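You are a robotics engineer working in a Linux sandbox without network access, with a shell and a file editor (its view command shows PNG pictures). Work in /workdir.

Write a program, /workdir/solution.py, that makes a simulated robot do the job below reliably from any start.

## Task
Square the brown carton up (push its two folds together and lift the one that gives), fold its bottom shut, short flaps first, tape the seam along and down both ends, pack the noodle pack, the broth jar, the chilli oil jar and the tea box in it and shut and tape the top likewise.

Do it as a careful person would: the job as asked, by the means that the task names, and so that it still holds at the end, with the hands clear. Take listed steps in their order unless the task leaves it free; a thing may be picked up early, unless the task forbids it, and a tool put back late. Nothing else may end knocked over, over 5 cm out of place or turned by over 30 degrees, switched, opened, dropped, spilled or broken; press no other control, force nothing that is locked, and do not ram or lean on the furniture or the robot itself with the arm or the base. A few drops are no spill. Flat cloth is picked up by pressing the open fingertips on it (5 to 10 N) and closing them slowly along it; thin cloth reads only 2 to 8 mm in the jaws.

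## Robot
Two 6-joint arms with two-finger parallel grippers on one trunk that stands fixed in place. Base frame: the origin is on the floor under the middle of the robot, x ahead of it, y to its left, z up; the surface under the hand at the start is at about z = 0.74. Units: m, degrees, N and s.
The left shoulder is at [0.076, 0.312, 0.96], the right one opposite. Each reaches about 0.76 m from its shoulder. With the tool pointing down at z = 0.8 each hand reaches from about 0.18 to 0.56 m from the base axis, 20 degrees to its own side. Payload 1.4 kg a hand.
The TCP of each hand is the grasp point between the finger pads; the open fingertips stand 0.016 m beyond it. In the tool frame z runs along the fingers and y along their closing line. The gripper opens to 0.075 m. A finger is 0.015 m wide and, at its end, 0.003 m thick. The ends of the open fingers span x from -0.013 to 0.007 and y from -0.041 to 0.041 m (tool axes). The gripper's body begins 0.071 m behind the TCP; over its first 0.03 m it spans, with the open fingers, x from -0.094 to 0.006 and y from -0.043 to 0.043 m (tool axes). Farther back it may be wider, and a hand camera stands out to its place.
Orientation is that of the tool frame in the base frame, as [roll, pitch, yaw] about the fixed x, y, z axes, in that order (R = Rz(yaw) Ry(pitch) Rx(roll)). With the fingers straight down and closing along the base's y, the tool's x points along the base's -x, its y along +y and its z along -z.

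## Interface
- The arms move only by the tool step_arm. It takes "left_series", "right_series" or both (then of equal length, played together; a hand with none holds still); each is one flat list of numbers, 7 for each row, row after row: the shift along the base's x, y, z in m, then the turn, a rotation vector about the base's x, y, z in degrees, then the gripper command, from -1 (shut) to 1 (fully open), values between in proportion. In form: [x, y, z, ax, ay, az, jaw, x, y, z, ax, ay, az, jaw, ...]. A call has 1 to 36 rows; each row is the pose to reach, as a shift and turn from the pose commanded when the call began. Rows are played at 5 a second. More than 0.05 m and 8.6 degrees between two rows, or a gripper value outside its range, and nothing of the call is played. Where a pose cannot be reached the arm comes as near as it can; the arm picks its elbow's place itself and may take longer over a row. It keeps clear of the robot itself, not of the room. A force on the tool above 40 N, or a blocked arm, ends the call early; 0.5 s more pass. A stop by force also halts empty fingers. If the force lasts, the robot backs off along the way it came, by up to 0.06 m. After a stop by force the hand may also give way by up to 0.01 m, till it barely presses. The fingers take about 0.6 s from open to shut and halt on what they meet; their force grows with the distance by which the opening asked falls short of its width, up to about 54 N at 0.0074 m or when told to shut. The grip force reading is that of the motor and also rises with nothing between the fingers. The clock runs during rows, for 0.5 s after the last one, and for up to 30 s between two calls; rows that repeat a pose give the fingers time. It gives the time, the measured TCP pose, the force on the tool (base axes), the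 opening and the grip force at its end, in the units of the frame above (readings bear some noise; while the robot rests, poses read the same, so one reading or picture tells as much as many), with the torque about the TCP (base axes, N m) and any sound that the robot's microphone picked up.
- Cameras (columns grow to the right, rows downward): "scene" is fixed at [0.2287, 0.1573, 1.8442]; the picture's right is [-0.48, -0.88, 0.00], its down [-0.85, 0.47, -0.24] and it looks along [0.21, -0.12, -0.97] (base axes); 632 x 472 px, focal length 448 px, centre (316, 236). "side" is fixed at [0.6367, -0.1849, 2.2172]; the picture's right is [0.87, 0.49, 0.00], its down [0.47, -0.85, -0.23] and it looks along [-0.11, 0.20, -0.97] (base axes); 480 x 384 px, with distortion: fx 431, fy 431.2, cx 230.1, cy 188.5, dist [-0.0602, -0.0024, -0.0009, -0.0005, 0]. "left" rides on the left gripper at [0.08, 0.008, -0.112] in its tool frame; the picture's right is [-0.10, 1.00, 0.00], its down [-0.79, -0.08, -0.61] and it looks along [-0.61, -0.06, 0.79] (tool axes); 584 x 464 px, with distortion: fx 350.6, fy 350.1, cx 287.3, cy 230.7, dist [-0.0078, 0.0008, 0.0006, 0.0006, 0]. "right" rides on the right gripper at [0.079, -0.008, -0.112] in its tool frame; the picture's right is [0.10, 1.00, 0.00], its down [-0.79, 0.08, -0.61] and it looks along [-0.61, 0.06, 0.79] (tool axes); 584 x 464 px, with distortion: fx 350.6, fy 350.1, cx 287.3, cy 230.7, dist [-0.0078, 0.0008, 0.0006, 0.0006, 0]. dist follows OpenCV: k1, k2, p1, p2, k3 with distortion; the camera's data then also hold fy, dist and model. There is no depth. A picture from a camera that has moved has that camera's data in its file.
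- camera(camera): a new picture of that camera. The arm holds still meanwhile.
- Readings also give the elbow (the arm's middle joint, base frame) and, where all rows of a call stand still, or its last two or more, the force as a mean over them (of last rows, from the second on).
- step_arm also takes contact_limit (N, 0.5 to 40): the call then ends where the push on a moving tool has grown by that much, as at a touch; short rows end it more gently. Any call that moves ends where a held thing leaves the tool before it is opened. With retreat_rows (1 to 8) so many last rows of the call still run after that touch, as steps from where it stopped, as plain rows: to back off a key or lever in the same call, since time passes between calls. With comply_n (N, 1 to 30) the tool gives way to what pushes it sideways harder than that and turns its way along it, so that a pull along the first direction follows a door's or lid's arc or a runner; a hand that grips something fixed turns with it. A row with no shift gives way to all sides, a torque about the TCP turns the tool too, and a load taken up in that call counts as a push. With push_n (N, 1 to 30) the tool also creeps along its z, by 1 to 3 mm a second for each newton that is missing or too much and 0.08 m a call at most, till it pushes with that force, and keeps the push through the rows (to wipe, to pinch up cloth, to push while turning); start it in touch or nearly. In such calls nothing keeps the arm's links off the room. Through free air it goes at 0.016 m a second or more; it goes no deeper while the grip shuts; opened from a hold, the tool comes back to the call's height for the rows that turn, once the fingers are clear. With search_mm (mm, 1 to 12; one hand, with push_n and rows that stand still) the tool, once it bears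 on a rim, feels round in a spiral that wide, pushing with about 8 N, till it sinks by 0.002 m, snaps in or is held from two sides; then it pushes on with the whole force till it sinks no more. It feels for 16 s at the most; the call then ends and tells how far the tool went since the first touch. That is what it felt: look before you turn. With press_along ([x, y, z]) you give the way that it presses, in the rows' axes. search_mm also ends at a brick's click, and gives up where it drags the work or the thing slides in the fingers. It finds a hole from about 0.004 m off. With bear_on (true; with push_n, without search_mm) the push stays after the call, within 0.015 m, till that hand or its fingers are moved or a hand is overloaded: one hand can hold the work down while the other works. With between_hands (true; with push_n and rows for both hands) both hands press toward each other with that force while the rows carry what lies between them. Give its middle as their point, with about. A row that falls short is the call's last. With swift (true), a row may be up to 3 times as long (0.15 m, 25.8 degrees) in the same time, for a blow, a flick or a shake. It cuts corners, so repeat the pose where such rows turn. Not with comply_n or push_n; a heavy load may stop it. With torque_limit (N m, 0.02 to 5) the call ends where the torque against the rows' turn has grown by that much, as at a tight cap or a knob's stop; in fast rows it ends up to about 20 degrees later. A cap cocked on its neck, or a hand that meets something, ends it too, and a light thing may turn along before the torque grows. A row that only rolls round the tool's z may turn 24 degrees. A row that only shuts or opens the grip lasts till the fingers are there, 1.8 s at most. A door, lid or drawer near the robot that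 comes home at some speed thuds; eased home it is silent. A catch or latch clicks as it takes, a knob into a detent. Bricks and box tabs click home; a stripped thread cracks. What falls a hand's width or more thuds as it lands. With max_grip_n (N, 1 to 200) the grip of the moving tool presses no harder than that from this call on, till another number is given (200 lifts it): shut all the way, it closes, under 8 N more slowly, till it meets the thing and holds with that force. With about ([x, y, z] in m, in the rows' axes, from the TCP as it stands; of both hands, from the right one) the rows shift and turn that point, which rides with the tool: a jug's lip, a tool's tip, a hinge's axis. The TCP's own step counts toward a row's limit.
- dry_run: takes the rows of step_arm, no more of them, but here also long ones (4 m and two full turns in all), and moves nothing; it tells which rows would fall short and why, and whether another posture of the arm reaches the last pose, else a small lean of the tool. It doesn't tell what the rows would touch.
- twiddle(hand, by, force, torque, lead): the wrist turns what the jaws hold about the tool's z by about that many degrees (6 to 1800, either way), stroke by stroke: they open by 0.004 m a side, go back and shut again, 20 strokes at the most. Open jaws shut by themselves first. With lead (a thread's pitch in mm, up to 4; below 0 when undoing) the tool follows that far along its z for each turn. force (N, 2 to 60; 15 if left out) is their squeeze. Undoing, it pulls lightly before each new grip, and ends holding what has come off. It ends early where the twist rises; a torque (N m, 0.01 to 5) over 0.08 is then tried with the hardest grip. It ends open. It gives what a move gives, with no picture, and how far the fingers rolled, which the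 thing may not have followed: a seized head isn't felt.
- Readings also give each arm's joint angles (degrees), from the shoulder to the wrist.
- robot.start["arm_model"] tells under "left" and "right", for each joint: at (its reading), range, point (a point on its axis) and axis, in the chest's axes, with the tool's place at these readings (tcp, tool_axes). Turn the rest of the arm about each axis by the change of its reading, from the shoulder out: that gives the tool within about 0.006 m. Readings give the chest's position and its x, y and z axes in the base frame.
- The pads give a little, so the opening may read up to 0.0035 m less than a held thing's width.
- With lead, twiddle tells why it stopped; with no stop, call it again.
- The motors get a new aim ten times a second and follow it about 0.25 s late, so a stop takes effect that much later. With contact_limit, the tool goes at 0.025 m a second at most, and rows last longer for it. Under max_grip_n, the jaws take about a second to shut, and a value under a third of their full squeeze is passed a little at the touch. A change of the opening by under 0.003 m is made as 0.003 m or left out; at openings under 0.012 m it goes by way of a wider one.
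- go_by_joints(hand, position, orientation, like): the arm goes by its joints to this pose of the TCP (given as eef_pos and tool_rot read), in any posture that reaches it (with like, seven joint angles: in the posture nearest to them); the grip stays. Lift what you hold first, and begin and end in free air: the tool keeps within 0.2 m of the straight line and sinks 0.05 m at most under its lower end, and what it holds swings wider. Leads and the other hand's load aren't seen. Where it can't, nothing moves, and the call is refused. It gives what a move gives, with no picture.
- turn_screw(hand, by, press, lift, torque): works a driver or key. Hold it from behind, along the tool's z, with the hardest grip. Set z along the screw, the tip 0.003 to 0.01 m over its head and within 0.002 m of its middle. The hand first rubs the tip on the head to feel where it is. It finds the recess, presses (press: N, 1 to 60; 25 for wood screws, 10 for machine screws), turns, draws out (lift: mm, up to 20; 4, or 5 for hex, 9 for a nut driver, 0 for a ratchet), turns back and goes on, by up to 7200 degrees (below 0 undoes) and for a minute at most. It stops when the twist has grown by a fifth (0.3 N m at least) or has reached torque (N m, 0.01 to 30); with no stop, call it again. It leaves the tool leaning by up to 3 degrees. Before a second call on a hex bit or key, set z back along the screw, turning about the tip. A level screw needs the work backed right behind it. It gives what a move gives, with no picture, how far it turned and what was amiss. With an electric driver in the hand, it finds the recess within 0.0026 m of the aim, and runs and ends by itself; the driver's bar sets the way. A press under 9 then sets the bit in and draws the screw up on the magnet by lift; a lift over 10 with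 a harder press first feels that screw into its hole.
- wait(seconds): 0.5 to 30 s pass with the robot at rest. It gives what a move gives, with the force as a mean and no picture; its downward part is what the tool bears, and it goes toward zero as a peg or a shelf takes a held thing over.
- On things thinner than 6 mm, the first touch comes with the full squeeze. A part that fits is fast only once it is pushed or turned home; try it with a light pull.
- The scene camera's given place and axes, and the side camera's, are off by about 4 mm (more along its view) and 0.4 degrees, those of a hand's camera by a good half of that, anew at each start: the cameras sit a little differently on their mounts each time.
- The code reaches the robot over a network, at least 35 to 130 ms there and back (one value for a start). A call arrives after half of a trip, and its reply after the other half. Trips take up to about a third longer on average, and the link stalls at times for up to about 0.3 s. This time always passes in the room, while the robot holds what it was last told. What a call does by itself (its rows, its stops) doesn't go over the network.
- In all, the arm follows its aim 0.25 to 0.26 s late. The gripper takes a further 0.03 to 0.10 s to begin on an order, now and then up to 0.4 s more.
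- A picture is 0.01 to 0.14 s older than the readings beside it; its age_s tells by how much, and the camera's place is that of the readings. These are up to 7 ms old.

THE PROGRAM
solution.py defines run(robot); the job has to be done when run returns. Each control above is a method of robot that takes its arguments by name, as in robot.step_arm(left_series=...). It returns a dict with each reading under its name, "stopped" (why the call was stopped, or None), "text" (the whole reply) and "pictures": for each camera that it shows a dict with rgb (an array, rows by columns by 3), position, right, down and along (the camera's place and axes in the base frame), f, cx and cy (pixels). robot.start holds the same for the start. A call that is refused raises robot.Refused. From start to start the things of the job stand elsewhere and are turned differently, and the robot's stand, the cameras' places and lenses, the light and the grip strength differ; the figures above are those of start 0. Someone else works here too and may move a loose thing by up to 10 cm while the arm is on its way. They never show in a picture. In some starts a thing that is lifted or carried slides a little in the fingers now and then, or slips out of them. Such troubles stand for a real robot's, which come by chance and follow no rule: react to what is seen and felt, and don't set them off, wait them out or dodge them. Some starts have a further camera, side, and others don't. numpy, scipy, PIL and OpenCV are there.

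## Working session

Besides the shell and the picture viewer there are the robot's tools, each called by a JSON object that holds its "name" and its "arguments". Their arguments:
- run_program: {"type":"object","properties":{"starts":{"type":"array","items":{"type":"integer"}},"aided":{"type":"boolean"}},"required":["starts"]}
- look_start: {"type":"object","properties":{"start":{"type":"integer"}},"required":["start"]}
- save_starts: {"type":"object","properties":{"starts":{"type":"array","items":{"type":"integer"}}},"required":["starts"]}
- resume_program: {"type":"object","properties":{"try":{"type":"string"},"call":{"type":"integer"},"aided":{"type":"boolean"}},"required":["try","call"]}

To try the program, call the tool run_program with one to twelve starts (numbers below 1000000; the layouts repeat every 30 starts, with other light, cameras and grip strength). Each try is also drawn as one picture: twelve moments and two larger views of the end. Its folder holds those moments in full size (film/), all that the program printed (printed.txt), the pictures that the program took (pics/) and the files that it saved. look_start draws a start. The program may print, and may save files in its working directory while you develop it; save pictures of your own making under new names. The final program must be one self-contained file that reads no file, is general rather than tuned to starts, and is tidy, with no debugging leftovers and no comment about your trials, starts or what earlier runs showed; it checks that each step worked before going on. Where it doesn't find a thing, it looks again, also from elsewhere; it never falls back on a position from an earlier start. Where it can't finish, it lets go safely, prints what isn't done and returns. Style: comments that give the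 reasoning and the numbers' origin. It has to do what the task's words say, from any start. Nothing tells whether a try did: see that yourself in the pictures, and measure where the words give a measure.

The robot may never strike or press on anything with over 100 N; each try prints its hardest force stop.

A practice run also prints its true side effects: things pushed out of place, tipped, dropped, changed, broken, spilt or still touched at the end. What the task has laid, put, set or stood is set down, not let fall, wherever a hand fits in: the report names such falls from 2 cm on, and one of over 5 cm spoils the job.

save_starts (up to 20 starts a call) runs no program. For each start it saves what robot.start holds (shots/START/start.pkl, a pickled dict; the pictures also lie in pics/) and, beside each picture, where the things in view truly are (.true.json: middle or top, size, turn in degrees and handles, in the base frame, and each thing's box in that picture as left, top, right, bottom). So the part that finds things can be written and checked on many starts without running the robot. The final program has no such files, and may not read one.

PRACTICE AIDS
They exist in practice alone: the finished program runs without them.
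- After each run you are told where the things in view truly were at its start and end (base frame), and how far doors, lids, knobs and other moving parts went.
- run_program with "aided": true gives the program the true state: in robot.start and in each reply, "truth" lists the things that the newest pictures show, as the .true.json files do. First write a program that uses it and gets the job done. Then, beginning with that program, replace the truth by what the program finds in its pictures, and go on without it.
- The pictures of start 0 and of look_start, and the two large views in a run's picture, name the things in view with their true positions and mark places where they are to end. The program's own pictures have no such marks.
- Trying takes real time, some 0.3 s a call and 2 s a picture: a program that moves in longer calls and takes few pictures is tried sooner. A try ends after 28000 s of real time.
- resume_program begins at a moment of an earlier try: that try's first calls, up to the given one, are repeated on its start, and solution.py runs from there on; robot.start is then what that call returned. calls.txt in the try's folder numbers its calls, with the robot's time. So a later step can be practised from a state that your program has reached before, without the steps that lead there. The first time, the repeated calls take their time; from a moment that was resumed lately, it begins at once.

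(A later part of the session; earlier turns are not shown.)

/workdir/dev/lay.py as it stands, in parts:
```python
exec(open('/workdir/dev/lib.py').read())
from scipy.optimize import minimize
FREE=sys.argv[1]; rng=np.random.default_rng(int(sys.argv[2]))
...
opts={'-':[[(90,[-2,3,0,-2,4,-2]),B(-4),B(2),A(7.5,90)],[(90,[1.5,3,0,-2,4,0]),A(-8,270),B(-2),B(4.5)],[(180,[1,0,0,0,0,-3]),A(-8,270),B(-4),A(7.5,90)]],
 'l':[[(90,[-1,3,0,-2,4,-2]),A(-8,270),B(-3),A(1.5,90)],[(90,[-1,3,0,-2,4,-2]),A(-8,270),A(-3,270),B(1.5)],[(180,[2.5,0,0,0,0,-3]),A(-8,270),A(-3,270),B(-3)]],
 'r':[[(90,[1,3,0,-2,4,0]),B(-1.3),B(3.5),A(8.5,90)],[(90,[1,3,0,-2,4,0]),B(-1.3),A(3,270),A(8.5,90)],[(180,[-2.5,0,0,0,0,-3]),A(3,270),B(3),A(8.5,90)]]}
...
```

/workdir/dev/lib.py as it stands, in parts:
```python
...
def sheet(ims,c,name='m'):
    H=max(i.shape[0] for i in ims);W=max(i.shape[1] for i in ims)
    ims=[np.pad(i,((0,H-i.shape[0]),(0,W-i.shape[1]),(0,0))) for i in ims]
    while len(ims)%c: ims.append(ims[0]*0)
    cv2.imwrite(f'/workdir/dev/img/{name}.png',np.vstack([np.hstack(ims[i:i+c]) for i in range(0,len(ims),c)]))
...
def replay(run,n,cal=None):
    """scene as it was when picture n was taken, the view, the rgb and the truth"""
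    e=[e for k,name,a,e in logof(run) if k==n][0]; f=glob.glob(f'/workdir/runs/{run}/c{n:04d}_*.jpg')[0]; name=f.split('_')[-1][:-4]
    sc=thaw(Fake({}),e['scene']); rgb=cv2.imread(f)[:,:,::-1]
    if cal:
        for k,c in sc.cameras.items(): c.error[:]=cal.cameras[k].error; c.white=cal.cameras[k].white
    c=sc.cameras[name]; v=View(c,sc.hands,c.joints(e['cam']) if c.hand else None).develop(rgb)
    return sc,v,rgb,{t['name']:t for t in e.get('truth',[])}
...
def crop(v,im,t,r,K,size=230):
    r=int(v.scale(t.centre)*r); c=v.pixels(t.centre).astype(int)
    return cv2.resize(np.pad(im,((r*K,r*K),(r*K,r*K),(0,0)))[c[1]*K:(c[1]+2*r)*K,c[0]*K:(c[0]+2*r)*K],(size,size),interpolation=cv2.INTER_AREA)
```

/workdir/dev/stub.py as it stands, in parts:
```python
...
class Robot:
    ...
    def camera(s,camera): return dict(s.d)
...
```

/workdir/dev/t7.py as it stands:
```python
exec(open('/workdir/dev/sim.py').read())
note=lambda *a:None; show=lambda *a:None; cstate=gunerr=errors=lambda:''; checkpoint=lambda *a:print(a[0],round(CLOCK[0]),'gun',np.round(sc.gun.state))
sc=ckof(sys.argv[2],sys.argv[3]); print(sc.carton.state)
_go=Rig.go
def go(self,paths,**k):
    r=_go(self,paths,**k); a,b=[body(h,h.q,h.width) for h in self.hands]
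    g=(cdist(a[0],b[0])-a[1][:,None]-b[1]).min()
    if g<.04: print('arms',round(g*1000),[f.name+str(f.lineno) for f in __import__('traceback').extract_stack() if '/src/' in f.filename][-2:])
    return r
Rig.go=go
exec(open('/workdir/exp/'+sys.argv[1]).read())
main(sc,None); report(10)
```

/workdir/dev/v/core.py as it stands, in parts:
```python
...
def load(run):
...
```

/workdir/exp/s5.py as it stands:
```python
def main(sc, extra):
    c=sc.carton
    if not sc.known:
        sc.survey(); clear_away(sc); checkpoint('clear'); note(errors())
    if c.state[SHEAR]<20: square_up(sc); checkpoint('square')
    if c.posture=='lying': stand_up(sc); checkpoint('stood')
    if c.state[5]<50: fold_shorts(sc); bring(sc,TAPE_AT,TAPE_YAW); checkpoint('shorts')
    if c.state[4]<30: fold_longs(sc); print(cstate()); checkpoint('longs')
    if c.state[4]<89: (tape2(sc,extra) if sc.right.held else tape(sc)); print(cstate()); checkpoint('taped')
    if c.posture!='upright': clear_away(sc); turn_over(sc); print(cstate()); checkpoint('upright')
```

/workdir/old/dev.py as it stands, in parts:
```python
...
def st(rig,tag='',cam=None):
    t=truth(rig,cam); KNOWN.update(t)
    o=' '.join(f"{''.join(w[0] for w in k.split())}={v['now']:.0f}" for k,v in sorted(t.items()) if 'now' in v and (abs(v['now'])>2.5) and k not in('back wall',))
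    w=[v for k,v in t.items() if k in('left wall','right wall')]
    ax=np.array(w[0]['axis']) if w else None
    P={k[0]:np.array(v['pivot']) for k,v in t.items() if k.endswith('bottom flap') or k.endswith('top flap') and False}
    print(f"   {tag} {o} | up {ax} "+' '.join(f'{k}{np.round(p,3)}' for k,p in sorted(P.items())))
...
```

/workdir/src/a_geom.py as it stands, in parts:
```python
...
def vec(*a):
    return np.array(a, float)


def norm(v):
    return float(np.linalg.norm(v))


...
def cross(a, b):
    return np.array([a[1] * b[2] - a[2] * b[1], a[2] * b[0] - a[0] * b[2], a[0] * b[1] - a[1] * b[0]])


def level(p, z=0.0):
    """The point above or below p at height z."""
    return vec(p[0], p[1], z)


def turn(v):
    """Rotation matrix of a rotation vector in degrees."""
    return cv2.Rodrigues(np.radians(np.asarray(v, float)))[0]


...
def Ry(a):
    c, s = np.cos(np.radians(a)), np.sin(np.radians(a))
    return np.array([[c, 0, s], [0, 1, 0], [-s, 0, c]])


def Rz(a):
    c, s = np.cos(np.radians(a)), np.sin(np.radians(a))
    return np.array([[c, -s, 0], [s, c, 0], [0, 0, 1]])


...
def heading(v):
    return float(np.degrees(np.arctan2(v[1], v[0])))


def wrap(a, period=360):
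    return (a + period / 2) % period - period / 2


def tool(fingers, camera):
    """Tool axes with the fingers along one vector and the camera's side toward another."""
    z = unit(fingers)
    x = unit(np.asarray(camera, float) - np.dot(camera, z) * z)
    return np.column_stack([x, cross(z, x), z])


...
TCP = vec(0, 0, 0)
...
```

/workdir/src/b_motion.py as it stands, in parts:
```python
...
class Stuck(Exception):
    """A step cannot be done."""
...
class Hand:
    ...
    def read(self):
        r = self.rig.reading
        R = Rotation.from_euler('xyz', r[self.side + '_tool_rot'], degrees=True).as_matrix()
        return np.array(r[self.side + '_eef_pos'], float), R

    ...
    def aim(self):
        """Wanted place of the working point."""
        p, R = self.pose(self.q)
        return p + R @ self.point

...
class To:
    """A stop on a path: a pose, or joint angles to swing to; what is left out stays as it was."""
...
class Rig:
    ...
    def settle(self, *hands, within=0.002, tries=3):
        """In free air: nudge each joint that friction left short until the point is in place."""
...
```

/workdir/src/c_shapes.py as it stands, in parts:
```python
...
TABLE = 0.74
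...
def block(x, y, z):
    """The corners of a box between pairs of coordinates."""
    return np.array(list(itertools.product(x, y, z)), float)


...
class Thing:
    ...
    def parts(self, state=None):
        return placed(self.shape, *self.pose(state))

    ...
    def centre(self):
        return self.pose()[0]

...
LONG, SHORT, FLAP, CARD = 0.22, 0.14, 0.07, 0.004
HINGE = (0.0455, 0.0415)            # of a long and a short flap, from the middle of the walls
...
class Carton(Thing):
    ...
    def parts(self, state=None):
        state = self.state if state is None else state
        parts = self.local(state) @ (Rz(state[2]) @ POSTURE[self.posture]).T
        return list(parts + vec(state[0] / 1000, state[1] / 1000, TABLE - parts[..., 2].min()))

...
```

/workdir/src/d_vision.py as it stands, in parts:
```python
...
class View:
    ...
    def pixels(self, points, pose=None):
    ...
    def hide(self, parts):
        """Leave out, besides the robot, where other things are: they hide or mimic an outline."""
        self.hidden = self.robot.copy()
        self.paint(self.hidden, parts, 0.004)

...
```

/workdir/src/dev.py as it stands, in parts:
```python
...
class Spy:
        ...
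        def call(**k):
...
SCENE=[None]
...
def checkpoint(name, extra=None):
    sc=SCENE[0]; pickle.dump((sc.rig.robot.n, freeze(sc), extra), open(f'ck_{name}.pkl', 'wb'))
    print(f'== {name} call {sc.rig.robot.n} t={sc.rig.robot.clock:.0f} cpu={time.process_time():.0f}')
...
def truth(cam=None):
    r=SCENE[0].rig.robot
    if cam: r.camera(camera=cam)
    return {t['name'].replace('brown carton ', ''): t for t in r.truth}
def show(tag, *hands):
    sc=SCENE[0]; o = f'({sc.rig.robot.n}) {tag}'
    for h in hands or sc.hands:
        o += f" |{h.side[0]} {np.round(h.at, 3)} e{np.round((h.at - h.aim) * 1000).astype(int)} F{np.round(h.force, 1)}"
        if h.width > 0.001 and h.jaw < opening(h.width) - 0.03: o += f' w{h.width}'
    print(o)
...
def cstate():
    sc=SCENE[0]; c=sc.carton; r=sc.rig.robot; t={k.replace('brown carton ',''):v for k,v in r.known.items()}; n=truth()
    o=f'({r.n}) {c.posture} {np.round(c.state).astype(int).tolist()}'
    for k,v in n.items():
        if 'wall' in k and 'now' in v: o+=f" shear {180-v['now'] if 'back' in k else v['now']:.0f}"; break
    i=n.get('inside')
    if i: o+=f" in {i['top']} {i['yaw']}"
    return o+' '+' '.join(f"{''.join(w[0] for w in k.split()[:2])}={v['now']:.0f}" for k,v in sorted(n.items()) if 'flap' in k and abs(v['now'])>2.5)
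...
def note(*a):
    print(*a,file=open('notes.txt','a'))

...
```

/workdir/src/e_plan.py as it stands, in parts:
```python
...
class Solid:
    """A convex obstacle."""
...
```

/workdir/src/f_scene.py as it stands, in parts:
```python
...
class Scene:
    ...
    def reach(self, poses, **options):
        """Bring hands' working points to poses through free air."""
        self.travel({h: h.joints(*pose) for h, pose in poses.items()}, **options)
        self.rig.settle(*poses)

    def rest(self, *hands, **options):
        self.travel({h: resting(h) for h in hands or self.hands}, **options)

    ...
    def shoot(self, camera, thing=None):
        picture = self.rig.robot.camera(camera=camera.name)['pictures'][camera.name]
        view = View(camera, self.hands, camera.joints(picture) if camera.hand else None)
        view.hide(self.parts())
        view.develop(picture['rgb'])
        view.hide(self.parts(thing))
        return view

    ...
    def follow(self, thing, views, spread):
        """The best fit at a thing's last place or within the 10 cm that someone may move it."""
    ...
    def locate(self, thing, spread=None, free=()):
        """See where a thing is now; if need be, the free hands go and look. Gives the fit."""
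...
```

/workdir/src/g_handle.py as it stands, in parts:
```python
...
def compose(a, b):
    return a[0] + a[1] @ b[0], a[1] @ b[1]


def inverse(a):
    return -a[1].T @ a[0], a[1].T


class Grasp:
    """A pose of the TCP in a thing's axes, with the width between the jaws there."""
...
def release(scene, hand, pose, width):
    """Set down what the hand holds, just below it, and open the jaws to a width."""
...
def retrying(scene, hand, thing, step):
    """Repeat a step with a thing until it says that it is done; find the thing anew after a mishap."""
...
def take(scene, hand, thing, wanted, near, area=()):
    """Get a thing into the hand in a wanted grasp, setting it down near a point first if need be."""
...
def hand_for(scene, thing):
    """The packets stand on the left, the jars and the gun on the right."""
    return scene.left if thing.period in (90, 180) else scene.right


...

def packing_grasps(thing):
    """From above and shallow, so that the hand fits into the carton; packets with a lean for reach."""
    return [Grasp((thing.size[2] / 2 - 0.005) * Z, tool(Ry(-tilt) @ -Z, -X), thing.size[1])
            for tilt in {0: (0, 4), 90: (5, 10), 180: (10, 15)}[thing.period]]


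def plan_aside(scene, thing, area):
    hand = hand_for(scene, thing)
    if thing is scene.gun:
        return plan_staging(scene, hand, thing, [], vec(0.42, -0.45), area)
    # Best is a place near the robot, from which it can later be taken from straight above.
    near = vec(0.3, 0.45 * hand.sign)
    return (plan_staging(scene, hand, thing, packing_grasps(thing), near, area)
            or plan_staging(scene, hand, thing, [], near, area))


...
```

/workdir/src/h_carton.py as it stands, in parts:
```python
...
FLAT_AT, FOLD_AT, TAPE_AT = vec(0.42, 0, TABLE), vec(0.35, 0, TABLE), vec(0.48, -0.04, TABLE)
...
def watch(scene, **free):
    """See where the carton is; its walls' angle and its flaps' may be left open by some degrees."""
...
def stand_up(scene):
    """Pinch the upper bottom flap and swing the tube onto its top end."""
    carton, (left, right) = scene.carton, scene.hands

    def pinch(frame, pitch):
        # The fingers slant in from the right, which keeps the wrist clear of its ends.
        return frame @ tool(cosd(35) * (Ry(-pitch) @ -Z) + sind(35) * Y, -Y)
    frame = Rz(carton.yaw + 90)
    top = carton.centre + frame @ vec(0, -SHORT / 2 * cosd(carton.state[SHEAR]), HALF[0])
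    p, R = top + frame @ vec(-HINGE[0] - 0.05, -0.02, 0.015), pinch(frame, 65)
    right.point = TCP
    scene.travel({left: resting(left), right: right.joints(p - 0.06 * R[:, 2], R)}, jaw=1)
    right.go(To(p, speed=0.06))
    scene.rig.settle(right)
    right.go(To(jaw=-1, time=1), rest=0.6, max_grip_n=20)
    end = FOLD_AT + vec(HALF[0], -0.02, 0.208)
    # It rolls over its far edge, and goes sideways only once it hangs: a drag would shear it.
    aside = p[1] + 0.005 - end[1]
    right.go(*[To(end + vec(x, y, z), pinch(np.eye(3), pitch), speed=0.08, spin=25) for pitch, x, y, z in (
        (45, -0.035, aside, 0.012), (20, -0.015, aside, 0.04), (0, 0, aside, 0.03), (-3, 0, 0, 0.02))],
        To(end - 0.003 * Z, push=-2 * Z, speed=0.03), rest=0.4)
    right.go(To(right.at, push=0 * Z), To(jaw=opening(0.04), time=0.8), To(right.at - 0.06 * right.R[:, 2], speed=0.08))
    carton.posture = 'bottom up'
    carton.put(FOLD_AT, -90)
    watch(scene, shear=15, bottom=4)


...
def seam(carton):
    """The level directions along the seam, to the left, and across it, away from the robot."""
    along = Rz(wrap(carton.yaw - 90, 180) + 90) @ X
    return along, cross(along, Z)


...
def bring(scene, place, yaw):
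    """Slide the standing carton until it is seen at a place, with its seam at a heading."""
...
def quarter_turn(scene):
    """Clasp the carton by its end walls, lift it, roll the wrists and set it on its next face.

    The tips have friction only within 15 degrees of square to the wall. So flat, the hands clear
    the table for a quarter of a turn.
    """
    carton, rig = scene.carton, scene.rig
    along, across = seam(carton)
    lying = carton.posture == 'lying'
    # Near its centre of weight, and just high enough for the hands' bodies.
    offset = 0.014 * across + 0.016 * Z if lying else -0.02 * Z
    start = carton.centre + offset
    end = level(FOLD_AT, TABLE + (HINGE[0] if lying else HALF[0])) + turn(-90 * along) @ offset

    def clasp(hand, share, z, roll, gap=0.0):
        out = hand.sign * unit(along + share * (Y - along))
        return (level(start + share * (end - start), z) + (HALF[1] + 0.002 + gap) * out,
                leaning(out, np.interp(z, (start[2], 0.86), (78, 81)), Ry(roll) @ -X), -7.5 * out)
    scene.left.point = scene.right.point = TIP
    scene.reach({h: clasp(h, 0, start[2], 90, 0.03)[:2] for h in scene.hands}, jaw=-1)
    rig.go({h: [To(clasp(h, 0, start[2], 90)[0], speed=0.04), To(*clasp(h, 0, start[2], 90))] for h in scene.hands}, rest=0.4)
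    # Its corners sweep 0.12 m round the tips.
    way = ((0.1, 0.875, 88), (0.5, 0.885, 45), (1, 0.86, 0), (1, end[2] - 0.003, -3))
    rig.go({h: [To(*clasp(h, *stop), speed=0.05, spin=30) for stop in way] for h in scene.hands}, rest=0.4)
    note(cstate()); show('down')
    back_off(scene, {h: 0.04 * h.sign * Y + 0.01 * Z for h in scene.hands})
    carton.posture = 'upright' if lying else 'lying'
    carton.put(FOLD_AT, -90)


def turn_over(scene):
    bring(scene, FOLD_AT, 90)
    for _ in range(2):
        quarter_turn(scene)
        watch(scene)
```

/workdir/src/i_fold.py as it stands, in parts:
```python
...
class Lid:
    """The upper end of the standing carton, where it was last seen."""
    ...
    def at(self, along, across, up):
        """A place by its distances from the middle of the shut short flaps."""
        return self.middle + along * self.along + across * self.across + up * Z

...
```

```bash
cd /workdir
ls runs/070_start0/*.jpg; cat > dev/t8.py <<'E'
exec(open('/workdir/dev/lib.py').read())
ims=[]
for run,ns in (('070_start0',(265,266,274,275)),):
  for n in ns:
    sc,v,rgb,T=replay(run,n); c=sc.carton; v.hide([]); st=c.state.copy()
    print(n,v.camera.name,end='')
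    for p in ('bottom up','lying','upright'):
      for yaw in (0,180) if p=='lying' else (0,):
        c.posture=p; s=st.copy(); s[2]+=yaw; c.state=s; g=sc.follow(c,[v],c.spread); print('  ',p,yaw,g.count,round(g.support,2),end='')
    print(); c.posture='bottom up'; c.state=g.state; lid=Lid(c)
    ls=np.arange(-.064,.065,.008); P=np.array([[lid.at(s,l,.008) for l in ls] for s in np.linspace(-.09,.09,10)]); at=v.pixels(P).astype(np.float32)
    col=np.median(cv2.remap(v.colour,at[...,0],at[...,1],cv2.INTER_LINEAR),0)
    print((col.T*100).astype(int)); ims.append(crop(v,cv2.resize(rgb[:,:,::-1],None,fx=3,fy=3,interpolation=2),c,.17,3,380))
sheet(ims,4)
E
OMP_NUM_THREADS=1 python3 dev/t8.py
```

```text
runs/070_start0/c0257_scene.jpg
runs/070_start0/c0258_side.jpg
runs/070_start0/c0265_scene.jpg
runs/070_start0/c0266_side.jpg
runs/070_start0/c0274_scene.jpg
runs/070_start0/c0275_side.jpg
265 scene   bottom up 0 37 0.16   lying 0 156 0.83   lying 180 158 0.81   upright 0 118 0.63
[[ 24  24  24  24  24  24  25  25  24  24  24  24  25  24  24  24  24]
 [ 32  32  32  32  33  33  32  32  33  31  31  31  32  32  32  32  32]
 [-22 -22 -21 -22 -20 -21 -21 -21 -20 -21 -26 -19 -22 -20 -20 -19 -19]]
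266 side   bottom up 0 129 0.8   lying 0 148 0.99   lying 180 148 1.0   upright 0 118 0.8
[[ 25  25  25  25  24  24  24  24  24  25  24  24  24  24  24  24  24]
 [ 33  33  33  33  34  34  34  33  31  33  31  33  33  33  33  33  33]
 [-23 -23 -24 -23 -23 -22 -22 -22 -22 -29 -21 -22 -22 -22 -22 -20 -19]]
274 scene   bottom up 0 181 0.85   lying 0 117 0.67   lying 180 133 0.69   upright 0 162 0.8
[[  21   22   22   22   21   21   22   21   21   21   21   21   20   21   26   24   24]
 [  26   27   29   28   27   27   25   27   27   27   26   27   27   26   36   33   35]
 [ -59  -54  -52  -50  -47  -48  -50  -45  -46  -51  -56  -63  -66  -89 -114 -100  -95]]
275 side   bottom up 0 145 0.9   lying 0 103 0.73   lying 180 106 0.72   upright 0 140 0.93
[[  28   29   27   31   26   20   21   21   22   22   22   22   21   21   22   21   21]
 [  43   45   43   50   39   27   29   29   29   28   28   27   27   28   28   27   29]
 [-102 -106 -107 -126 -110  -73  -62  -58  -53  -48  -48  -46  -43  -46  -47  -50  -53]]
```

View /workdir/dev/img/m.png

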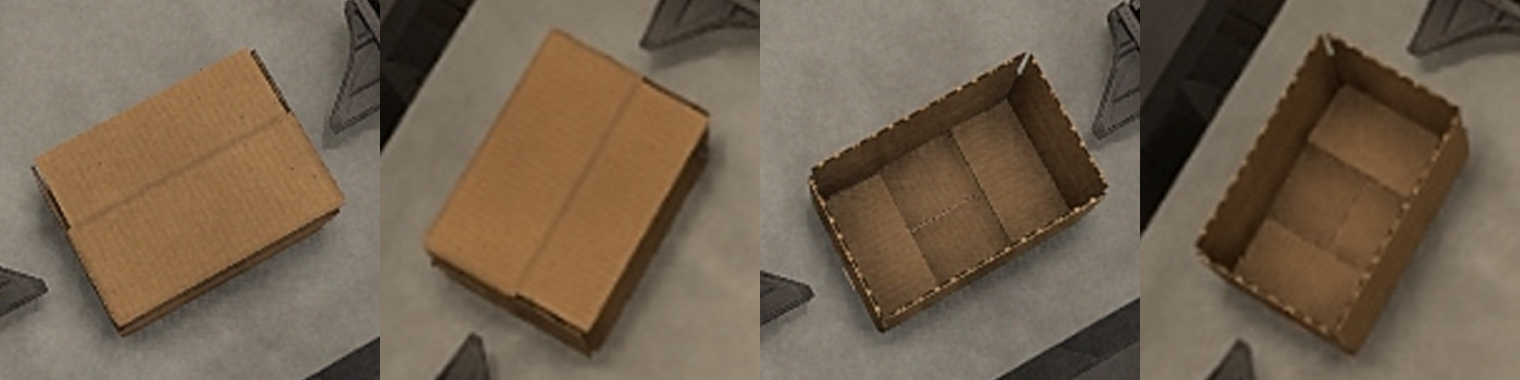

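```bash
cd /workdir; python3 - <<'E'
s=open('src/h_carton.py').read()
s=s[:s.index('def turn_over(scene):')]
s=s.replace("    note(cstate()); show('down')\n","")
s+='''def upper_face(scene):
    """Colours at 12 places along the carton's upper face: near side, either side of the middle, far side."""
    carton, (along, across) = scene.carton, seam(scene.carton)
    points = (level(carton.centre, np.vstack(carton.parts())[:, 2].max())
              + np.linspace(-0.095, 0.095, 12)[:, None, None] * along + vec(-0.052, -0.008, 0.008, 0.052)[:, None] * across)
    for again in (False, True):
        if again:
            scene.rest()
        view = scene.shoot(scene.fixed[0], carton)
        columns, rows = np.moveaxis(np.round(view.pixels(points)).astype(int), -1, 0)
        if not view.robot[rows, columns].any():
            break
    return cv2.blur(view.colour, (3, 3))[rows, columns]


def taped_share(face):
    """How much of a face's middle line is taped. Tape is more orange than card or, in its gloss, paler."""
    contrast = face[:, 1:3, None] - face[:, None, ::3]
    contrast[..., 2] = contrast[..., 2].clip(0)
    return np.mean(np.linalg.norm(contrast, axis=3).min(2).max(1) > 0.055)


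def turn_over(scene):
    """Turn the taped carton onto its bottom. Its outline is alike either way up, but its inside is shaded."""
    carton = scene.carton
    bring(scene, FOLD_AT, 90)
    light = np.median(upper_face(scene)[:, ::3, 2])
    for _ in range(6):
        quarter_turn(scene)
        watch(scene)
        face = upper_face(scene)
        shaded = np.median(face[:, ::3, 2].min(1)) < light - 0.3
        carton.posture = 'upright' if shaded else 'bottom up' if taped_share(face) > 0.5 else 'lying'
        note('face', carton.posture, light, np.median(face[:, ::3, 2].min(1)), taped_share(face))
        if shaded:
            return
        watch(scene) if carton.posture == 'lying' else bring(scene, FOLD_AT, 90)
    raise Stuck('the carton cannot be turned over')
'''
open('src/h_carton.py','w').write(s)
E
cat dev/lay.py; cat src/a_geom.py | sed -n 1,186p | grep -v '^$' | head -150
```

```text
exec(open('/workdir/dev/lib.py').read())
from scipy.optimize import minimize
FREE=sys.argv[1]; rng=np.random.default_rng(int(sys.argv[2]))
C=vec(.34,0,.748); al,ac=Y,X
G=[packet('n',(0.115,0.05,0.042),'cream',180,.8),jar('b',0.052,0.066,'brown','gold',1.2),jar('c',0.044,0.058,'red','black',.9),packet('t',(.048,.048,.06),'green',90,.5)]
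HD={i:dots(gripper(g.size[1]+.008),.012) for i,g in enumerate(G)}
ID=[dots(g.shape,.012) for g in G]
def wallgap(P):
    P=P-C; dx=np.maximum(abs(P[:,0])-.072,abs(P[:,1])-.112); return np.maximum(abs(dx)-.002,P[:,2]-.155).min()
def itemgap(P,g,p,R):
    Q=(P-p)@R; h=Q[:,2]-g.size[2]/2
    d=np.hypot(Q[:,0],Q[:,1])-g.size[0]/2*np.where(h>-.014,.89,1) if not g.period else np.maximum(abs(Q[:,0])-g.size[0]/2,abs(Q[:,1])-g.size[1]/2)
    return np.maximum(d,h).min()
def ev(x,cams,verbose=False):
    done=[]; gaps=[]; pen=0
    for i,g in enumerate(G):
        s,l,tw,tilt,roll,off=x[6*i:6*i+6]*vec(.01,.01,5,5,5,.01); off*=i==0
        pen+=max(0,abs(roll)-(25 if i==0 else 8))*.002+max(0,abs(tilt)-20)*.002+max(0,abs(off)-.03)
        R0=Rz(cams[i]+180+tw); p0=C+vec(l,s,g.size[2]/2)
        edge=vec(0,-np.sign(roll)*g.size[1]/2,-g.size[2]/2); R=R0@Rx(roll); p=p0+R0@edge-R@edge
        T=R@tool(Ry(-tilt)@-Z,-X); tcp=p+R@vec(off,0,g.size[2]/2-.003)
        H=tcp+HD[i]@T.T; I=p+ID[i]@R.T; I0=p0+ID[i]@R0.T
        side='left' if g.period else 'right'; sl=min(slack(ik(side,tcp+dz*Z,T)) for dz in (0,.17)); pen+=max(0,8-sl)*.001
        inside=min(.07-abs((I-C)[:,0]).max(),.11-abs((I-C)[:,1]).max(),.073-abs((I0-C)[:,0]).max())
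        gg=[wallgap(H),inside,min([itemgap(I,*d) for d in done]+[.1]),min([itemgap(H,*d) for d in done]+[.1])+.002]
        if FREE in 'lr': gg.append(np.hypot(.112-SIDE['left' if FREE=='l' else 'right']*(I0-C)[:,1],.829-I0[:,2]).min()-.071+.002)
        gaps+=gg; done.append((g,p0,R0))
        if verbose: print(g.name,'cam',cams[i],np.round([1000*s,1000*l,tw,tilt,roll,1000*off]),'slack',round(sl),np.round(1000*np.array(gg)))
    gaps=np.array(gaps); return np.log(np.exp(-gaps/.0015).sum())*.0015+pen
def cma(f,x,n=110,lam=24,sig=1.2):
    m=x.copy(); Cv=np.eye(len(x))*sig**2; w=np.log(lam/2+.5)-np.log(np.arange(1,lam//2+1)); w/=w.sum()
    for k in range(n):
        P=rng.multivariate_normal(m,Cv,lam); o=np.argsort([f(p) for p in P])[:lam//2]; D=P[o]-m; m=m+w@D; Cv=.9*Cv+.1*(D.T*w)@D
    return m
A=lambda s,c:(c,[s,0,0,1,0,0]); B=lambda s:(180,[s,-3.7,0,0,0,0])
opts={'-':[[(90,[-2,3,0,-2,4,-2]),B(-4),B(2),A(7.5,90)],[(90,[1.5,3,0,-2,4,0]),A(-8,270),B(-2),B(4.5)],[(180,[1,0,0,0,0,-3]),A(-8,270),B(-4),A(7.5,90)]],
 'l':[[(90,[-1,3,0,-2,4,-2]),A(-8,270),B(-3),A(1.5,90)],[(90,[-1,3,0,-2,4,-2]),A(-8,270),A(-3,270),B(1.5)],[(180,[2.5,0,0,0,0,-3]),A(-8,270),A(-3,270),B(-3)]],
 'r':[[(90,[1,3,0,-2,4,0]),B(-1.3),B(3.5),A(8.5,90)],[(90,[1,3,0,-2,4,0]),B(-1.3),A(3,270),A(8.5,90)],[(180,[-2.5,0,0,0,0,-3]),A(3,270),B(3),A(8.5,90)]]}
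for o in opts[FREE]:
    cams=[c for c,_ in o]; x=cma(lambda x:ev(x,cams),np.concatenate([v for _,v in o]).astype(float)); print(FREE,round(-1000*ev(x,cams),1)); ev(x,cams,True)
import contextlib
import functools
import itertools
import re
import cv2
import numpy as np
from scipy.optimize import least_squares
from scipy.spatial import ConvexHull
from scipy.spatial.distance import cdist
from scipy.spatial.transform import Rotation
# ---------------------------------------------------------------- geometry
X, Y, Z = np.eye(3)
SIDE = {'left': 1.0, 'right': -1.0}
def vec(*a):
    return np.array(a, float)
def norm(v):
    return float(np.linalg.norm(v))
def unit(v):
    return np.asarray(v, float) / norm(v)
def cross(a, b):
    return np.array([a[1] * b[2] - a[2] * b[1], a[2] * b[0] - a[0] * b[2], a[0] * b[1] - a[1] * b[0]])
def level(p, z=0.0):
    """The point above or below p at height z."""
    return vec(p[0], p[1], z)
def turn(v):
    """Rotation matrix of a rotation vector in degrees."""
    return cv2.Rodrigues(np.radians(np.asarray(v, float)))[0]
def turn_of(R):
    """Rotation vector, in degrees, of a rotation matrix."""
    return Rotation.from_matrix(R).as_rotvec(degrees=True)
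def Rx(a):
    c, s = np.cos(np.radians(a)), np.sin(np.radians(a))
    return np.array([[1, 0, 0], [0, c, -s], [0, s, c]])
def Ry(a):
    c, s = np.cos(np.radians(a)), np.sin(np.radians(a))
    return np.array([[c, 0, s], [0, 1, 0], [-s, 0, c]])
def Rz(a):
    c, s = np.cos(np.radians(a)), np.sin(np.radians(a))
    return np.array([[c, -s, 0], [s, c, 0], [0, 0, 1]])
def sind(a):
    return np.sin(np.radians(a))
def cosd(a):
    return np.cos(np.radians(a))
def heading(v):
    return float(np.degrees(np.arctan2(v[1], v[0])))
def wrap(a, period=360):
    return (a + period / 2) % period - period / 2
def tool(fingers, camera):
    """Tool axes with the fingers along one vector and the camera's side toward another."""
    z = unit(fingers)
    x = unit(np.asarray(camera, float) - np.dot(camera, z) * z)
    return np.column_stack([x, cross(z, x), z])
DOWN = tool(-Z, -X)
# ---------------------------------------------------------------- the arm
# Link lengths and ranges as robot.start['arm_model'] gives them, without its fixed third joint.
RANGE = vec([-148, 173], [-88, 118], [2, 175], [-88, 88], [2, 178], [-118, 118])
# Paths keep 2 degrees from the joints' ends, and the elbow from stretching out (13.8 degrees).
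LIMITS = (np.maximum(RANGE[:, 0] + 2, vec(-180, -180, 24, -180, -180, -180)), RANGE[:, 1] - 2)
UPPER, FORE, FORE_RISE, WRIST = 0.264, 0.245, 0.06, 0.074
HAND = vec(0.044, 0, 0.1663)        # the TCP from the wrist's centre, tool axes
TIP = vec(0, 0, 0.016)              # the fingertips from the TCP
TCP = vec(0, 0, 0)
# The joints act as springs (N m/rad: reported force over the lag behind the command) and
# stick by dry friction (degrees of lag with which a joint comes to rest in free air).
SPRING = vec(80, 80, 80, 10, 10, 10)
STICK = vec(0.3, 1.0, 0.75, 0.65, 0.7, 0.55)
def mount(side):
    return vec(0.06, 0.3 * SIDE[side], 0.96)
def links(side, q):
    """A point on each joint's axis, the axes, and the TCP's place and axes."""
    s = SIDE[side]
    R = Rz(-s * q[0])
    across = R[:, 1]
    shoulder = mount(side) + 0.02 * R[:, 0]
    R = R @ Ry(q[1])
    elbow = shoulder + UPPER * R[:, 2]
    R = R @ Ry(q[2] - 90)
    wrist = elbow + R @ (FORE, 0, FORE_RISE)
    R = R @ Ry(q[3])
    centre, yaw_axis = wrist + WRIST * R[:, 0], s * R[:, 2]
    R = R @ Rz(s * (q[4] - 90)) @ Rx(-s * q[5]) @ Ry(90)
    points = np.array([mount(side), shoulder, elbow, wrist, centre, centre])
    axes = np.array([-s * Z, across, across, across, yaw_axis, -s * R[:, 2]])
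    return points, axes, centre + R @ HAND, R
def fk(side, q):
    return links(side, q)[2:]
def ik(side, p, R):
    """Joint angles for a TCP pose (elbow up), or None beyond the arm's length."""
    s = SIDE[side]
    centre = p - R @ HAND - mount(side)
    swing = heading(centre)
    M = Rz(-swing) @ R @ Ry(-90)
    pitch = np.degrees(np.arctan2(-M[2, 0], M[0, 0]))
    yaw = np.degrees(np.arcsin(np.clip(M[1, 0], -1, 1)))
    roll = np.degrees(np.arctan2(-M[1, 2], M[1, 1]))
    r = np.hypot(centre[0], centre[1]) - 0.02 - WRIST * cosd(pitch)
    z = centre[2] + WRIST * sind(pitch)
    fore = np.hypot(FORE, FORE_RISE)
    c = (r * r + z * z - UPPER ** 2 - fore ** 2) / (2 * UPPER * fore)
    if abs(c) > 1:
        return None
    bend = np.arccos(c)
    q2 = np.degrees(np.arctan2(r, z) - np.arctan2(fore * np.sin(bend), UPPER + fore * c))
    q3 = np.degrees(bend + np.arctan2(FORE_RISE, FORE))
    return vec(-s * swing, q2, q3, wrap(pitch - q2 - q3 + 90), 90 + s * yaw, -s * roll)
def slack(q):
    """Degrees that joint angles keep from the joints' ends and from the stretched elbow."""
    if q is None:
        return -90.0
    return float(min((q - RANGE[:, 0]).min(), (RANGE[:, 1] - q).min(), q[2] - 22))
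def jacobian(side, q, point):
    """How a point of the tool moves with each joint (m/rad)."""
    points, axes, p, R = links(side, q)
    return np.cross(axes, p + R @ point - points).T
# How far an arm may be off its readings (one standard deviation): the joints' zeros (degrees),
# the shoulder's place (mm) and tilt, the camera's place (mm) and tilt, and the wrist's flex.
ARM_SPREAD = vec(0.7, 0.7, 0.7, 3, 3, 3, 10, 4, 4, 0.5, 0.5, 0.5, 3, 3, 3, 0.3, 0.3, 0.3, 0.7)
FLEX = 0.7                          # degrees for each N m on a wrist joint that no encoder sees
HAND_WEIGHT = (7.0, vec(-0.04, 0, -0.11))
def joint_error(side, q, error, load):
    """True joint angles less the read ones."""
    points, axes, p, R = links(side, q)
    lever = sum(weight * (p + R @ where - points[3:]) for weight, where in (HAND_WEIGHT, load))
    torque = lever[:, 0] * axes[3:, 1] - lever[:, 1] * axes[3:, 0]
    return error[:6] + np.concatenate([(0, 0, 0), (FLEX + error[18]) * torque])
def true_pose(side, q, error, load):
    """Where the TCP really is at read joint angles."""
    p, R = fk(side, q + joint_error(side, q, error, load))
    tilt = turn(error[9:12])
    return mount(side) + error[6:9] / 1000 + tilt @ (p - mount(side)), tilt @ R
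```

```bash
cd /workdir; python3 - <<'E'
s=open('dev/lay.py').read()
s=s.replace("s,l,tw,tilt,roll,off=x[6*i:6*i+6]*vec(.01,.01,5,5,5,.01); off*=i==0","s,l,tw,tilt,roll,off=x[6*i:6*i+6]*vec(.01,.01,5,5,5,.01); off*=i==0; tw=0; roll*=i==0; D=DEPTH[i]; pen+=.00005*abs(roll)+.00002*abs(1000*off)")
s=s.replace("g.size[2]/2-.003)","g.size[2]/2-D)").replace("C=vec(.34,0,.748)","DEPTH=eval(sys.argv[3]); C=vec(.35,0,.749)")
s=s.replace("for o in opts[FREE]:","for o in [[(90,[1.9,3.3,0,0,3.5,2]),(270,[-7.3,.9,0,2,0,0]),(180,[-2.8,-3.7,0,2.4,0,0]),(180,[4.2,-3.2,0,1.6,0,0])]]:").replace("n=110,lam=24,sig=1.2","n=70,lam=24,sig=.6")
open('dev/lay2.py','w').write(s)
E
export OMP_NUM_THREADS=1; (python3 dev/lay2.py - 0 '(.003,.003,.003,.003)' > /tmp/a; python3 dev/lay2.py - 0 '(.003,.015,.01,.01)' >> /tmp/a)& python3 dev/lay2.py - 1 '(.006,.01,.008,.008)'; wait; cat /tmp/a; python3 - <<'E'
import json,glob
for t in json.load(open(glob.glob('/workdir/shots/0/pics/*scene*.true.json')[0]))['things']:
    if 'carton' not in t['name']: print({k:v for k,v in t.items() if k!='box'})
E
```

```text
- 1.7
n cam 90 [15. 32.  0. -7. 19. 12.] slack 13 [  6.  15. 100. 102.]
b cam 270 [-78.  -0.   0.  10.  -0.  -0.] slack 15 [ 6.  6. 10. 17.]
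c cam 180 [-15. -25.   0.  16.  -0.  -0.] slack 20 [ 9. 22. 10.  6.]
t cam 180 [ 42. -35.   0.   6.  -0.  -0.] slack 13 [ 6. 11. 11.  5.]
- 2.5
n cam 90 [16. 33.  0. -3. 19. 18.] slack 17 [  7.  14. 100. 102.]
b cam 270 [-77.   0.   0.  10.  -0.  -0.] slack 13 [ 6.  7.  9. 18.]
c cam 180 [-21. -37.   0.  11.  -0.  -0.] slack 16 [ 9. 10. 19.  6.]
t cam 180 [ 39. -32.   0.  13.  -0.   0.] slack 18 [ 9. 14. 14.  8.]
- 1.9
n cam 90 [18. 33.  0. -8. 19. 10.] slack 13 [  6.  15. 100. 102.]
b cam 270 [-78.  -1.   0.   9.  -0.  -0.] slack 15 [ 5.  6. 12. 16.]
c cam 180 [-15. -25.   0.   9.   0.  -0.] slack 14 [11. 23. 11.  6.]
t cam 180 [ 42. -38.   0.   6.   0.   0.] slack 14 [ 6.  8. 11.  6.]
{'name': 'noodle pack', 'centre': [0.526, 0.315, 0.761], 'size': [0.115, 0.05, 0.042], 'yaw': 98.0, 'tilt': 0, 'foot_top_z': [0.74, 0.782]}
{'name': 'broth jar', 'centre': [0.611, -0.252, 0.773], 'size': [0.052, 0.052, 0.066], 'yaw': -84.0, 'tilt': 0, 'foot_top_z': [0.74, 0.806]}
{'name': 'chilli oil jar', 'centre': [0.682, -0.185, 0.769], 'size': [0.044, 0.044, 0.058], 'yaw': -12.0, 'tilt': 0, 'foot_top_z': [0.74, 0.798]}
{'name': 'tea box', 'centre': [0.739, 0.296, 0.77], 'size': [0.048, 0.048, 0.06], 'yaw': -172.0, 'tilt': 0, 'foot_top_z': [0.74, 0.8]}
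{'name': 'red tape gun', 'centre': [0.588, -0.437, 0.769], 'size': [0.307, 0.125, 0.058], 'yaw': -8.0, 'tilt': 0, 'foot_top_z': [0.74, 0.798], 'handles': [[0.493, -0.442, 0.769]]}
```

```bash
cd /workdir; python3 - <<'E'
s=open('src/g_handle.py').read()
a=s.index('def packing_grasps(thing):'); b=s.index('def plan_aside')
s=s[:a]+'''def packing_grasps(thing):
    """From above and shallow, so that the hand fits into the carton: (tilt, off the middle, depth)."""
    tilt, off, depth = {'noodle pack': (-3, 0.018, 0.004), 'broth jar': (10, 0, 0.015),
                        'chilli oil jar': (11, 0, 0.01), 'tea box': (12, 0, 0.01)}[thing.name]
    return [Grasp(vec(off, 0, thing.size[2] / 2 - depth), tool(Ry(-tilt) @ -Z, -X), thing.size[1])]


'''+s[b:]
open('src/g_handle.py','w').write(s)
E
cat > src/k_pack.py <<'E'


# ---------------------------------------------------------------- packing

# Each thing's place along and across the seam (m), its heading from the seam's, and by how many
# degrees the hand leans it toward the robot. The hands then pass walls and neighbours by 6 mm.
SLOTS = {'noodle pack': (0.016, 0.033, 180, 19), 'broth jar': (-0.077, 0, 0, 0),
         'chilli oil jar': (-0.021, -0.037, -90, 0), 'tea box': (0.039, -0.032, -90, 0)}
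FLOOR = TABLE + 0.01                # two layers of card that lie loosely


def slot(carton, thing, leant=True):
    """A thing's pose in the carton; leant, it stands on its near lower edge."""
    along, across = seam(carton)
    s, l, yaw, lean = SLOTS[thing.name]
    R = Rz(heading(along) + yaw)
    edge = -thing.size[1] / 2 * across - thing.size[2] / 2 * Z
    tip = turn(-lean * leant * along)
    return level(carton.centre + s * along + l * across, FLOOR + thing.size[2] / 2) + edge - tip @ edge, tip @ R


def lower_in(scene, hand, thing):
    """Set what the hand holds into its slot; False, and out again, if it meets something on the way."""
    carton, hand.point = scene.carton, TCP
    over = (HINGE[0] + FLAP + 0.025 + carton.centre[2] - FLOOR) * Z
    p, R = compose(slot(carton, thing), inverse(thing.grip))
    scene.reach({hand: (p + over, R)})
    before = carton.centre
    with contextlib.suppress(Lost):
        scene.locate(carton)
    note('moved', 1000*(carton.centre-before), cstate())
    if norm(carton.centre - before) > 0.015:
        return False
    p, R = compose(slot(carton, thing), inverse(thing.grip))
    # In steps of 3 cm, a hand that lands on an edge presses with 12 N at the most.
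    for k in np.linspace(1, 0.05, 7):
        hand.go(To(p + k * over, R, speed=0.06))
        if not hand.holds:
            raise Slipped
        note(thing.name, np.round(1000*(hand.at-hand.aim)), hand.width, cstate().split('shear')[-1], itemerr(hand))
        if hand.at[2] - hand.aim[2] > 0.012:
            hand.go(To(p + over, speed=0.08))
            return False
        if k > 0.8:
            scene.rig.settle(hand)
    release(scene, hand, slot(carton, thing), thing.size[1] + 0.009)
    note('released', np.round(1000*(hand.at-p)), hand.width, cstate().split('shear')[-1])
    hand.go(To(p - 0.025 * R[:, 2] * vec(0, 0, 1) - 0.012 * R[:, 2] * vec(1, 1, 0), speed=0.04), To(p + over - 0.02 * Z, speed=0.08))
    return True


def pack(scene):
    carton = scene.carton
    for thing in scene.goods:
        hand = hand_for(scene, thing)
        if thing not in scene.known:
            continue

        def step():
            if not hand.held:
                bring(scene, FOLD_AT, 90)
                scene.rest()
                area = [Solid(block((0.2, 0.5), (-0.2, 0.2), (0.6, 0.9)))]
                if not take(scene, hand, thing, packing_grasps(thing), vec(0.32, 0.3 * hand.sign), area):
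                    return False
            watch(scene)
            return lower_in(scene, hand, thing)
        retrying(scene, hand, thing, step)
        scene.known.remove(thing)
        scene.rest(hand)
        print(thing.name, packed()); checkpoint(thing.name[:3])
E
cat >> src/dev.py <<'E'
def itemerr(h):
    t=truth().get(h.held.name)
    return '-' if t is None else f"e{np.round(1000*(vec(*t['centre'])-compose(h.tcp,h.held.grip)[0]))} tilt {t['tilt']}"
def packed():
    sc=SCENE[0]; t=truth('scene'); K=sc.rig.robot.known; i=K['brown carton inside']; a=Rz(wrap(i['yaw']-90,180)+90)@X; n=cross(a,Z); o=f"{i['top']} {i['yaw']}"
    for g in sc.goods:
        if g not in sc.known and g.name in t: d=vec(*t[g.name]['centre'])-i['top']; o+=f" | {g.name[:3]} {d@a*1e3:.0f},{d@n*1e3:.0f},{d[2]*1e3:.0f} tilt {t[g.name]['tilt']}"+(f" yaw {wrap(t[g.name]['yaw']-i['yaw'],g.period):.0f}" if g.period else '')
    return o
E
cat >> exp/s5.py <<'E'
    if any(g in sc.known for g in sc.goods): pack(sc)
E
sed -i "s/cstate=gunerr=errors=lambda:''/cstate=gunerr=errors=packed=itemerr=lambda *a:''/" dev/t7.py; cat dev/sim.py | head -60; OMP_NUM_THREADS=1 python3 dev/t7.py s5.py 070_start0 upright | tail -20
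```

```text
# ideal offline robot: catches planning/reach errors. usage: exec after lib; sc=ideal(ckof(...))
exec(open('/workdir/dev/lib.py').read())
CLOCK=[0]; LOW={}
def _play(self,rows,**o):
    r=dict(self.reading); CLOCK[0]+=.5+.2*len(next(iter(rows.values())))
    who=[f for f in __import__('traceback').extract_stack() if '/src/' in f.filename and 'b_motion' not in f.filename][-1]
    for h,rr in rows.items():
        k=(who.name,who.lineno,h.side[0]); LOW[k]=min(LOW.get(k,99),min(slack(x[0]) for x in rr))
        h.q,h.push,h.jaw,h.lead,h.sag,h.cmd=rr[-1]; p,R=fk(h.side,h.q)
        r[h.side+'_eef_pos']=p; r[h.side+'_tool_rot']=Rotation.from_matrix(R).as_euler('xyz',degrees=True)
        w=(h.jaw+1)*.0375; r[h.side+'_width']=max(w,WIDTH.get(h.side,0)) if h.jaw<-.9 else w
    r['stopped']=None; r['text']=''; self.reading=r; self.heard=' rip'*5; return True
WIDTH={}
Rig.play=_play; Rig.wait=lambda s,seconds:CLOCK.__setitem__(0,CLOCK[0]+seconds)
class _F: good=True; support=1
def _fol(self,t,*a,**k): f=_F(); f.state=t.state; return f
Scene.follow=_fol; Scene.locate=_fol; Scene.shoot=lambda *a,**k:None
_pick=pick
def pick(sc,h,t,pose,g):
    WIDTH[h.side]=g.width; return _pick(sc,h,t,pose,g)
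_fl=forget_load
def forget_load(h): WIDTH.pop(h.side,0); _fl(h)
_route=Room.route
def route(self,a,b,w):
    r=_route(self,a,b,w)
    if r is None: print('no route',self.hand.side,'gaps',np.round(self.gaps(a,w)*1000),np.round(self.gaps(b,w)*1000),'alone' if self.other is None else '',np.round(a),np.round(b))
    return r
Room.route=route
def report(lim=5): print('t',round(CLOCK[0]),{k:round(v) for k,v in LOW.items() if v<lim})
def why(room,q,w):
    P,r=body(room.hand,q,w); o=[]
    for i,s in enumerate(room.solids):
        g=(P@s.planes[:,:3].T+s.planes[:,3]).max(1)-r
        if g.min()<.012: k=g.argmin(); p,R=room.hand.pose(q); o.append(f"{['platform','pole','shL','shR','leaflet','wallR','wallL'][i] if i<7 else i-7}:{g.min()*1000:.0f}@{np.round(R.T@(P[k]-p)*1000).astype(int)}")
    return ' '.join(o)
def route(self,a,b,w):
    r=_route(self,a,b,w)
    if r is None and self.other is not None: print('no route',self.hand.side,'from',np.round(self.gaps(a,w)*1000),why(self,a,w),'to',np.round(self.gaps(b,w)*1000),why(self,b,w))
    return r
Room.route=route
[352.385  -0.258 -89.578  90.     90.     90.     90.     90.      0.      0.      0.      0.   ]
noodle pack 
noo 36 gun [ 440. -420.  -20.]
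broth jar 
bro 86 gun [ 440. -420.  -20.]
chilli oil jar 
chi 142 gun [ 440. -420.  -20.]
tea box 
tea 196 gun [ 440. -420.  -20.]
t 196 {('put_down', 164, 'l'): 4}
```

```bash
cd /workdir; ./mk s5.py 070 upright
```

```text
resume 070_start0 275
```

{"name": "resume_program", "arguments": {"try": "runs/070_start0", "call": 275, "aided": true}}

```text
start 0: the program ran to its end; ended at 879 s after 183 calls; force stops 0; side effects: none; picture: runs/071_start0/film.png
truly, at the start (base frame, m): brown carton middle [0.494, 0.032, 0.742], turned -79.0 degrees; noodle pack middle [0.526, 0.315, 0.761], turned 98.0 degrees; brown carton inside top [0.455, 0.024, 0.813], turned -79.0 degrees; broth jar middle [0.611, -0.252, 0.773], turned -84.0 degrees; chilli oil jar middle [0.682, -0.185, 0.769], turned -12.0 degrees; tea box middle [0.739, 0.296, 0.77], turned -172.0 degrees; red tape gun middle [0.588, -0.437, 0.769], turned -8.0 degrees; brown carton right bottom flap middle [0.453, -0.16, 0.744], turned to -0.0 degrees (shut 90.0, open 0.0); brown carton back bottom flap middle [0.441, -0.121, 0.751], turned to 0.0 degrees (shut 90.0, open 0.0)
truly, at the end (base frame, m): brown carton middle [0.427, -0.005, 0.787], turned -89.0 degrees; noodle pack middle [0.378, 0.01, 0.768], turned -92.0 degrees; brown carton inside top [0.355, -0.005, 0.748], turned -89.0 degrees; broth jar middle [0.353, -0.084, 0.78], turned 48.0 degrees; chilli oil jar middle [0.311, -0.024, 0.775], turned 108.0 degrees; tea box middle [0.32, 0.034, 0.777], turned -179.0 degrees; red tape gun middle [0.439, -0.418, 0.769], turned -21.0 degrees; brown carton right top flap middle [0.356, -0.115, 0.865], turned to -0.0 degrees (shut 90.0, open 0.0); brown carton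 left top flap middle [0.354, 0.109, 0.865], turned to 0.3 degrees (shut 90.0, open 0.0); brown carton right wall middle [0.356, -0.115, 0.787], turned to 92.0 degrees (shut 90.0, open 0.0); brown carton left wall middle [0.354, 0.109, 0.787], turned to 92.0 degrees (shut 90.0, open 0.0); brown carton back top flap middle [0.283, -0.001, 0.869], turned to 0.9 degrees (shut 90.0, open 0.0); brown carton right bottom flap middle [0.357, -0.079, 0.746], turned to 90.0 degrees (shut 90.0, open 0.0); brown carton left bottom flap middle [0.353, 0.073, 0.746], turned to 90.0 degrees (shut 90.0, open 0.0); brown carton front top flap middle [0.426, -0.005, 0.869], turned to 1.2 degrees (shut 90.0, open 0.0)
truly, parts that move: brown carton right bottom flap turns from 90 (shut) to 0 (open) degrees: -0 at the start, -0 to 99 on the way, 90 at the end; brown carton back bottom flap turns from 90 (shut) to 0 (open) degrees: 0 at the start, 0 to 90.6 on the way, 90.4 at the end; brown carton left wall turns from 90 (shut) to 0 (open) degrees: 92 at the start, 92 to 92 on the way, 92 at the end; brown carton right wall turns from 90 (shut) to 0 (open) degrees: 92 at the start, 92 to 92 on the way, 92 at the end; brown carton left bottom flap turns from 90 (shut) to 0 (open) degrees: 98.5 at the start, 90 to 98.5 on the way, 90 at the end; brown carton left top flap turns from 90 (shut) to 0 (open) degrees: 0.3 at the start, 0.3 to 0.3 on the way, 0.3 at the end; brown carton back wall turns from 90 (shut) to 0 (open) degrees: 88 at the start, 88 to 88 on the way, 88 at the end; brown carton right top flap turns from 90 (shut) to 0 (open) degrees: -0 at the start, -0 to -0 on the way, -0 at the end
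noodle pack [0.355, -0.005, 0.748] -89.0 | noo 16,23,22 tilt 1 yaw -3
== noo call 310 t=646 cpu=1
broth jar [0.355, -0.005, 0.748] -89.0 | noo 15,23,21 tilt 0 yaw -3 | bro -80,-3,33 tilt 0
== bro call 363 t=724 cpu=4
chilli oil jar [0.355, -0.005, 0.748] -89.0 | noo 15,23,20 tilt 0 yaw -3 | bro -79,-3,32 tilt 0 | chi -18,-44,27 tilt 6
== chi call 413 t=803 cpu=6
tea box [0.355, -0.005, 0.748] -89.0 | noo 15,23,20 tilt 0 yaw -3 | bro -79,-3,32 tilt 0 | chi -18,-44,27 tilt 6 | tea 40,-34,29 tilt 9 yaw 0
== tea call 458 t=879 cpu=7
```

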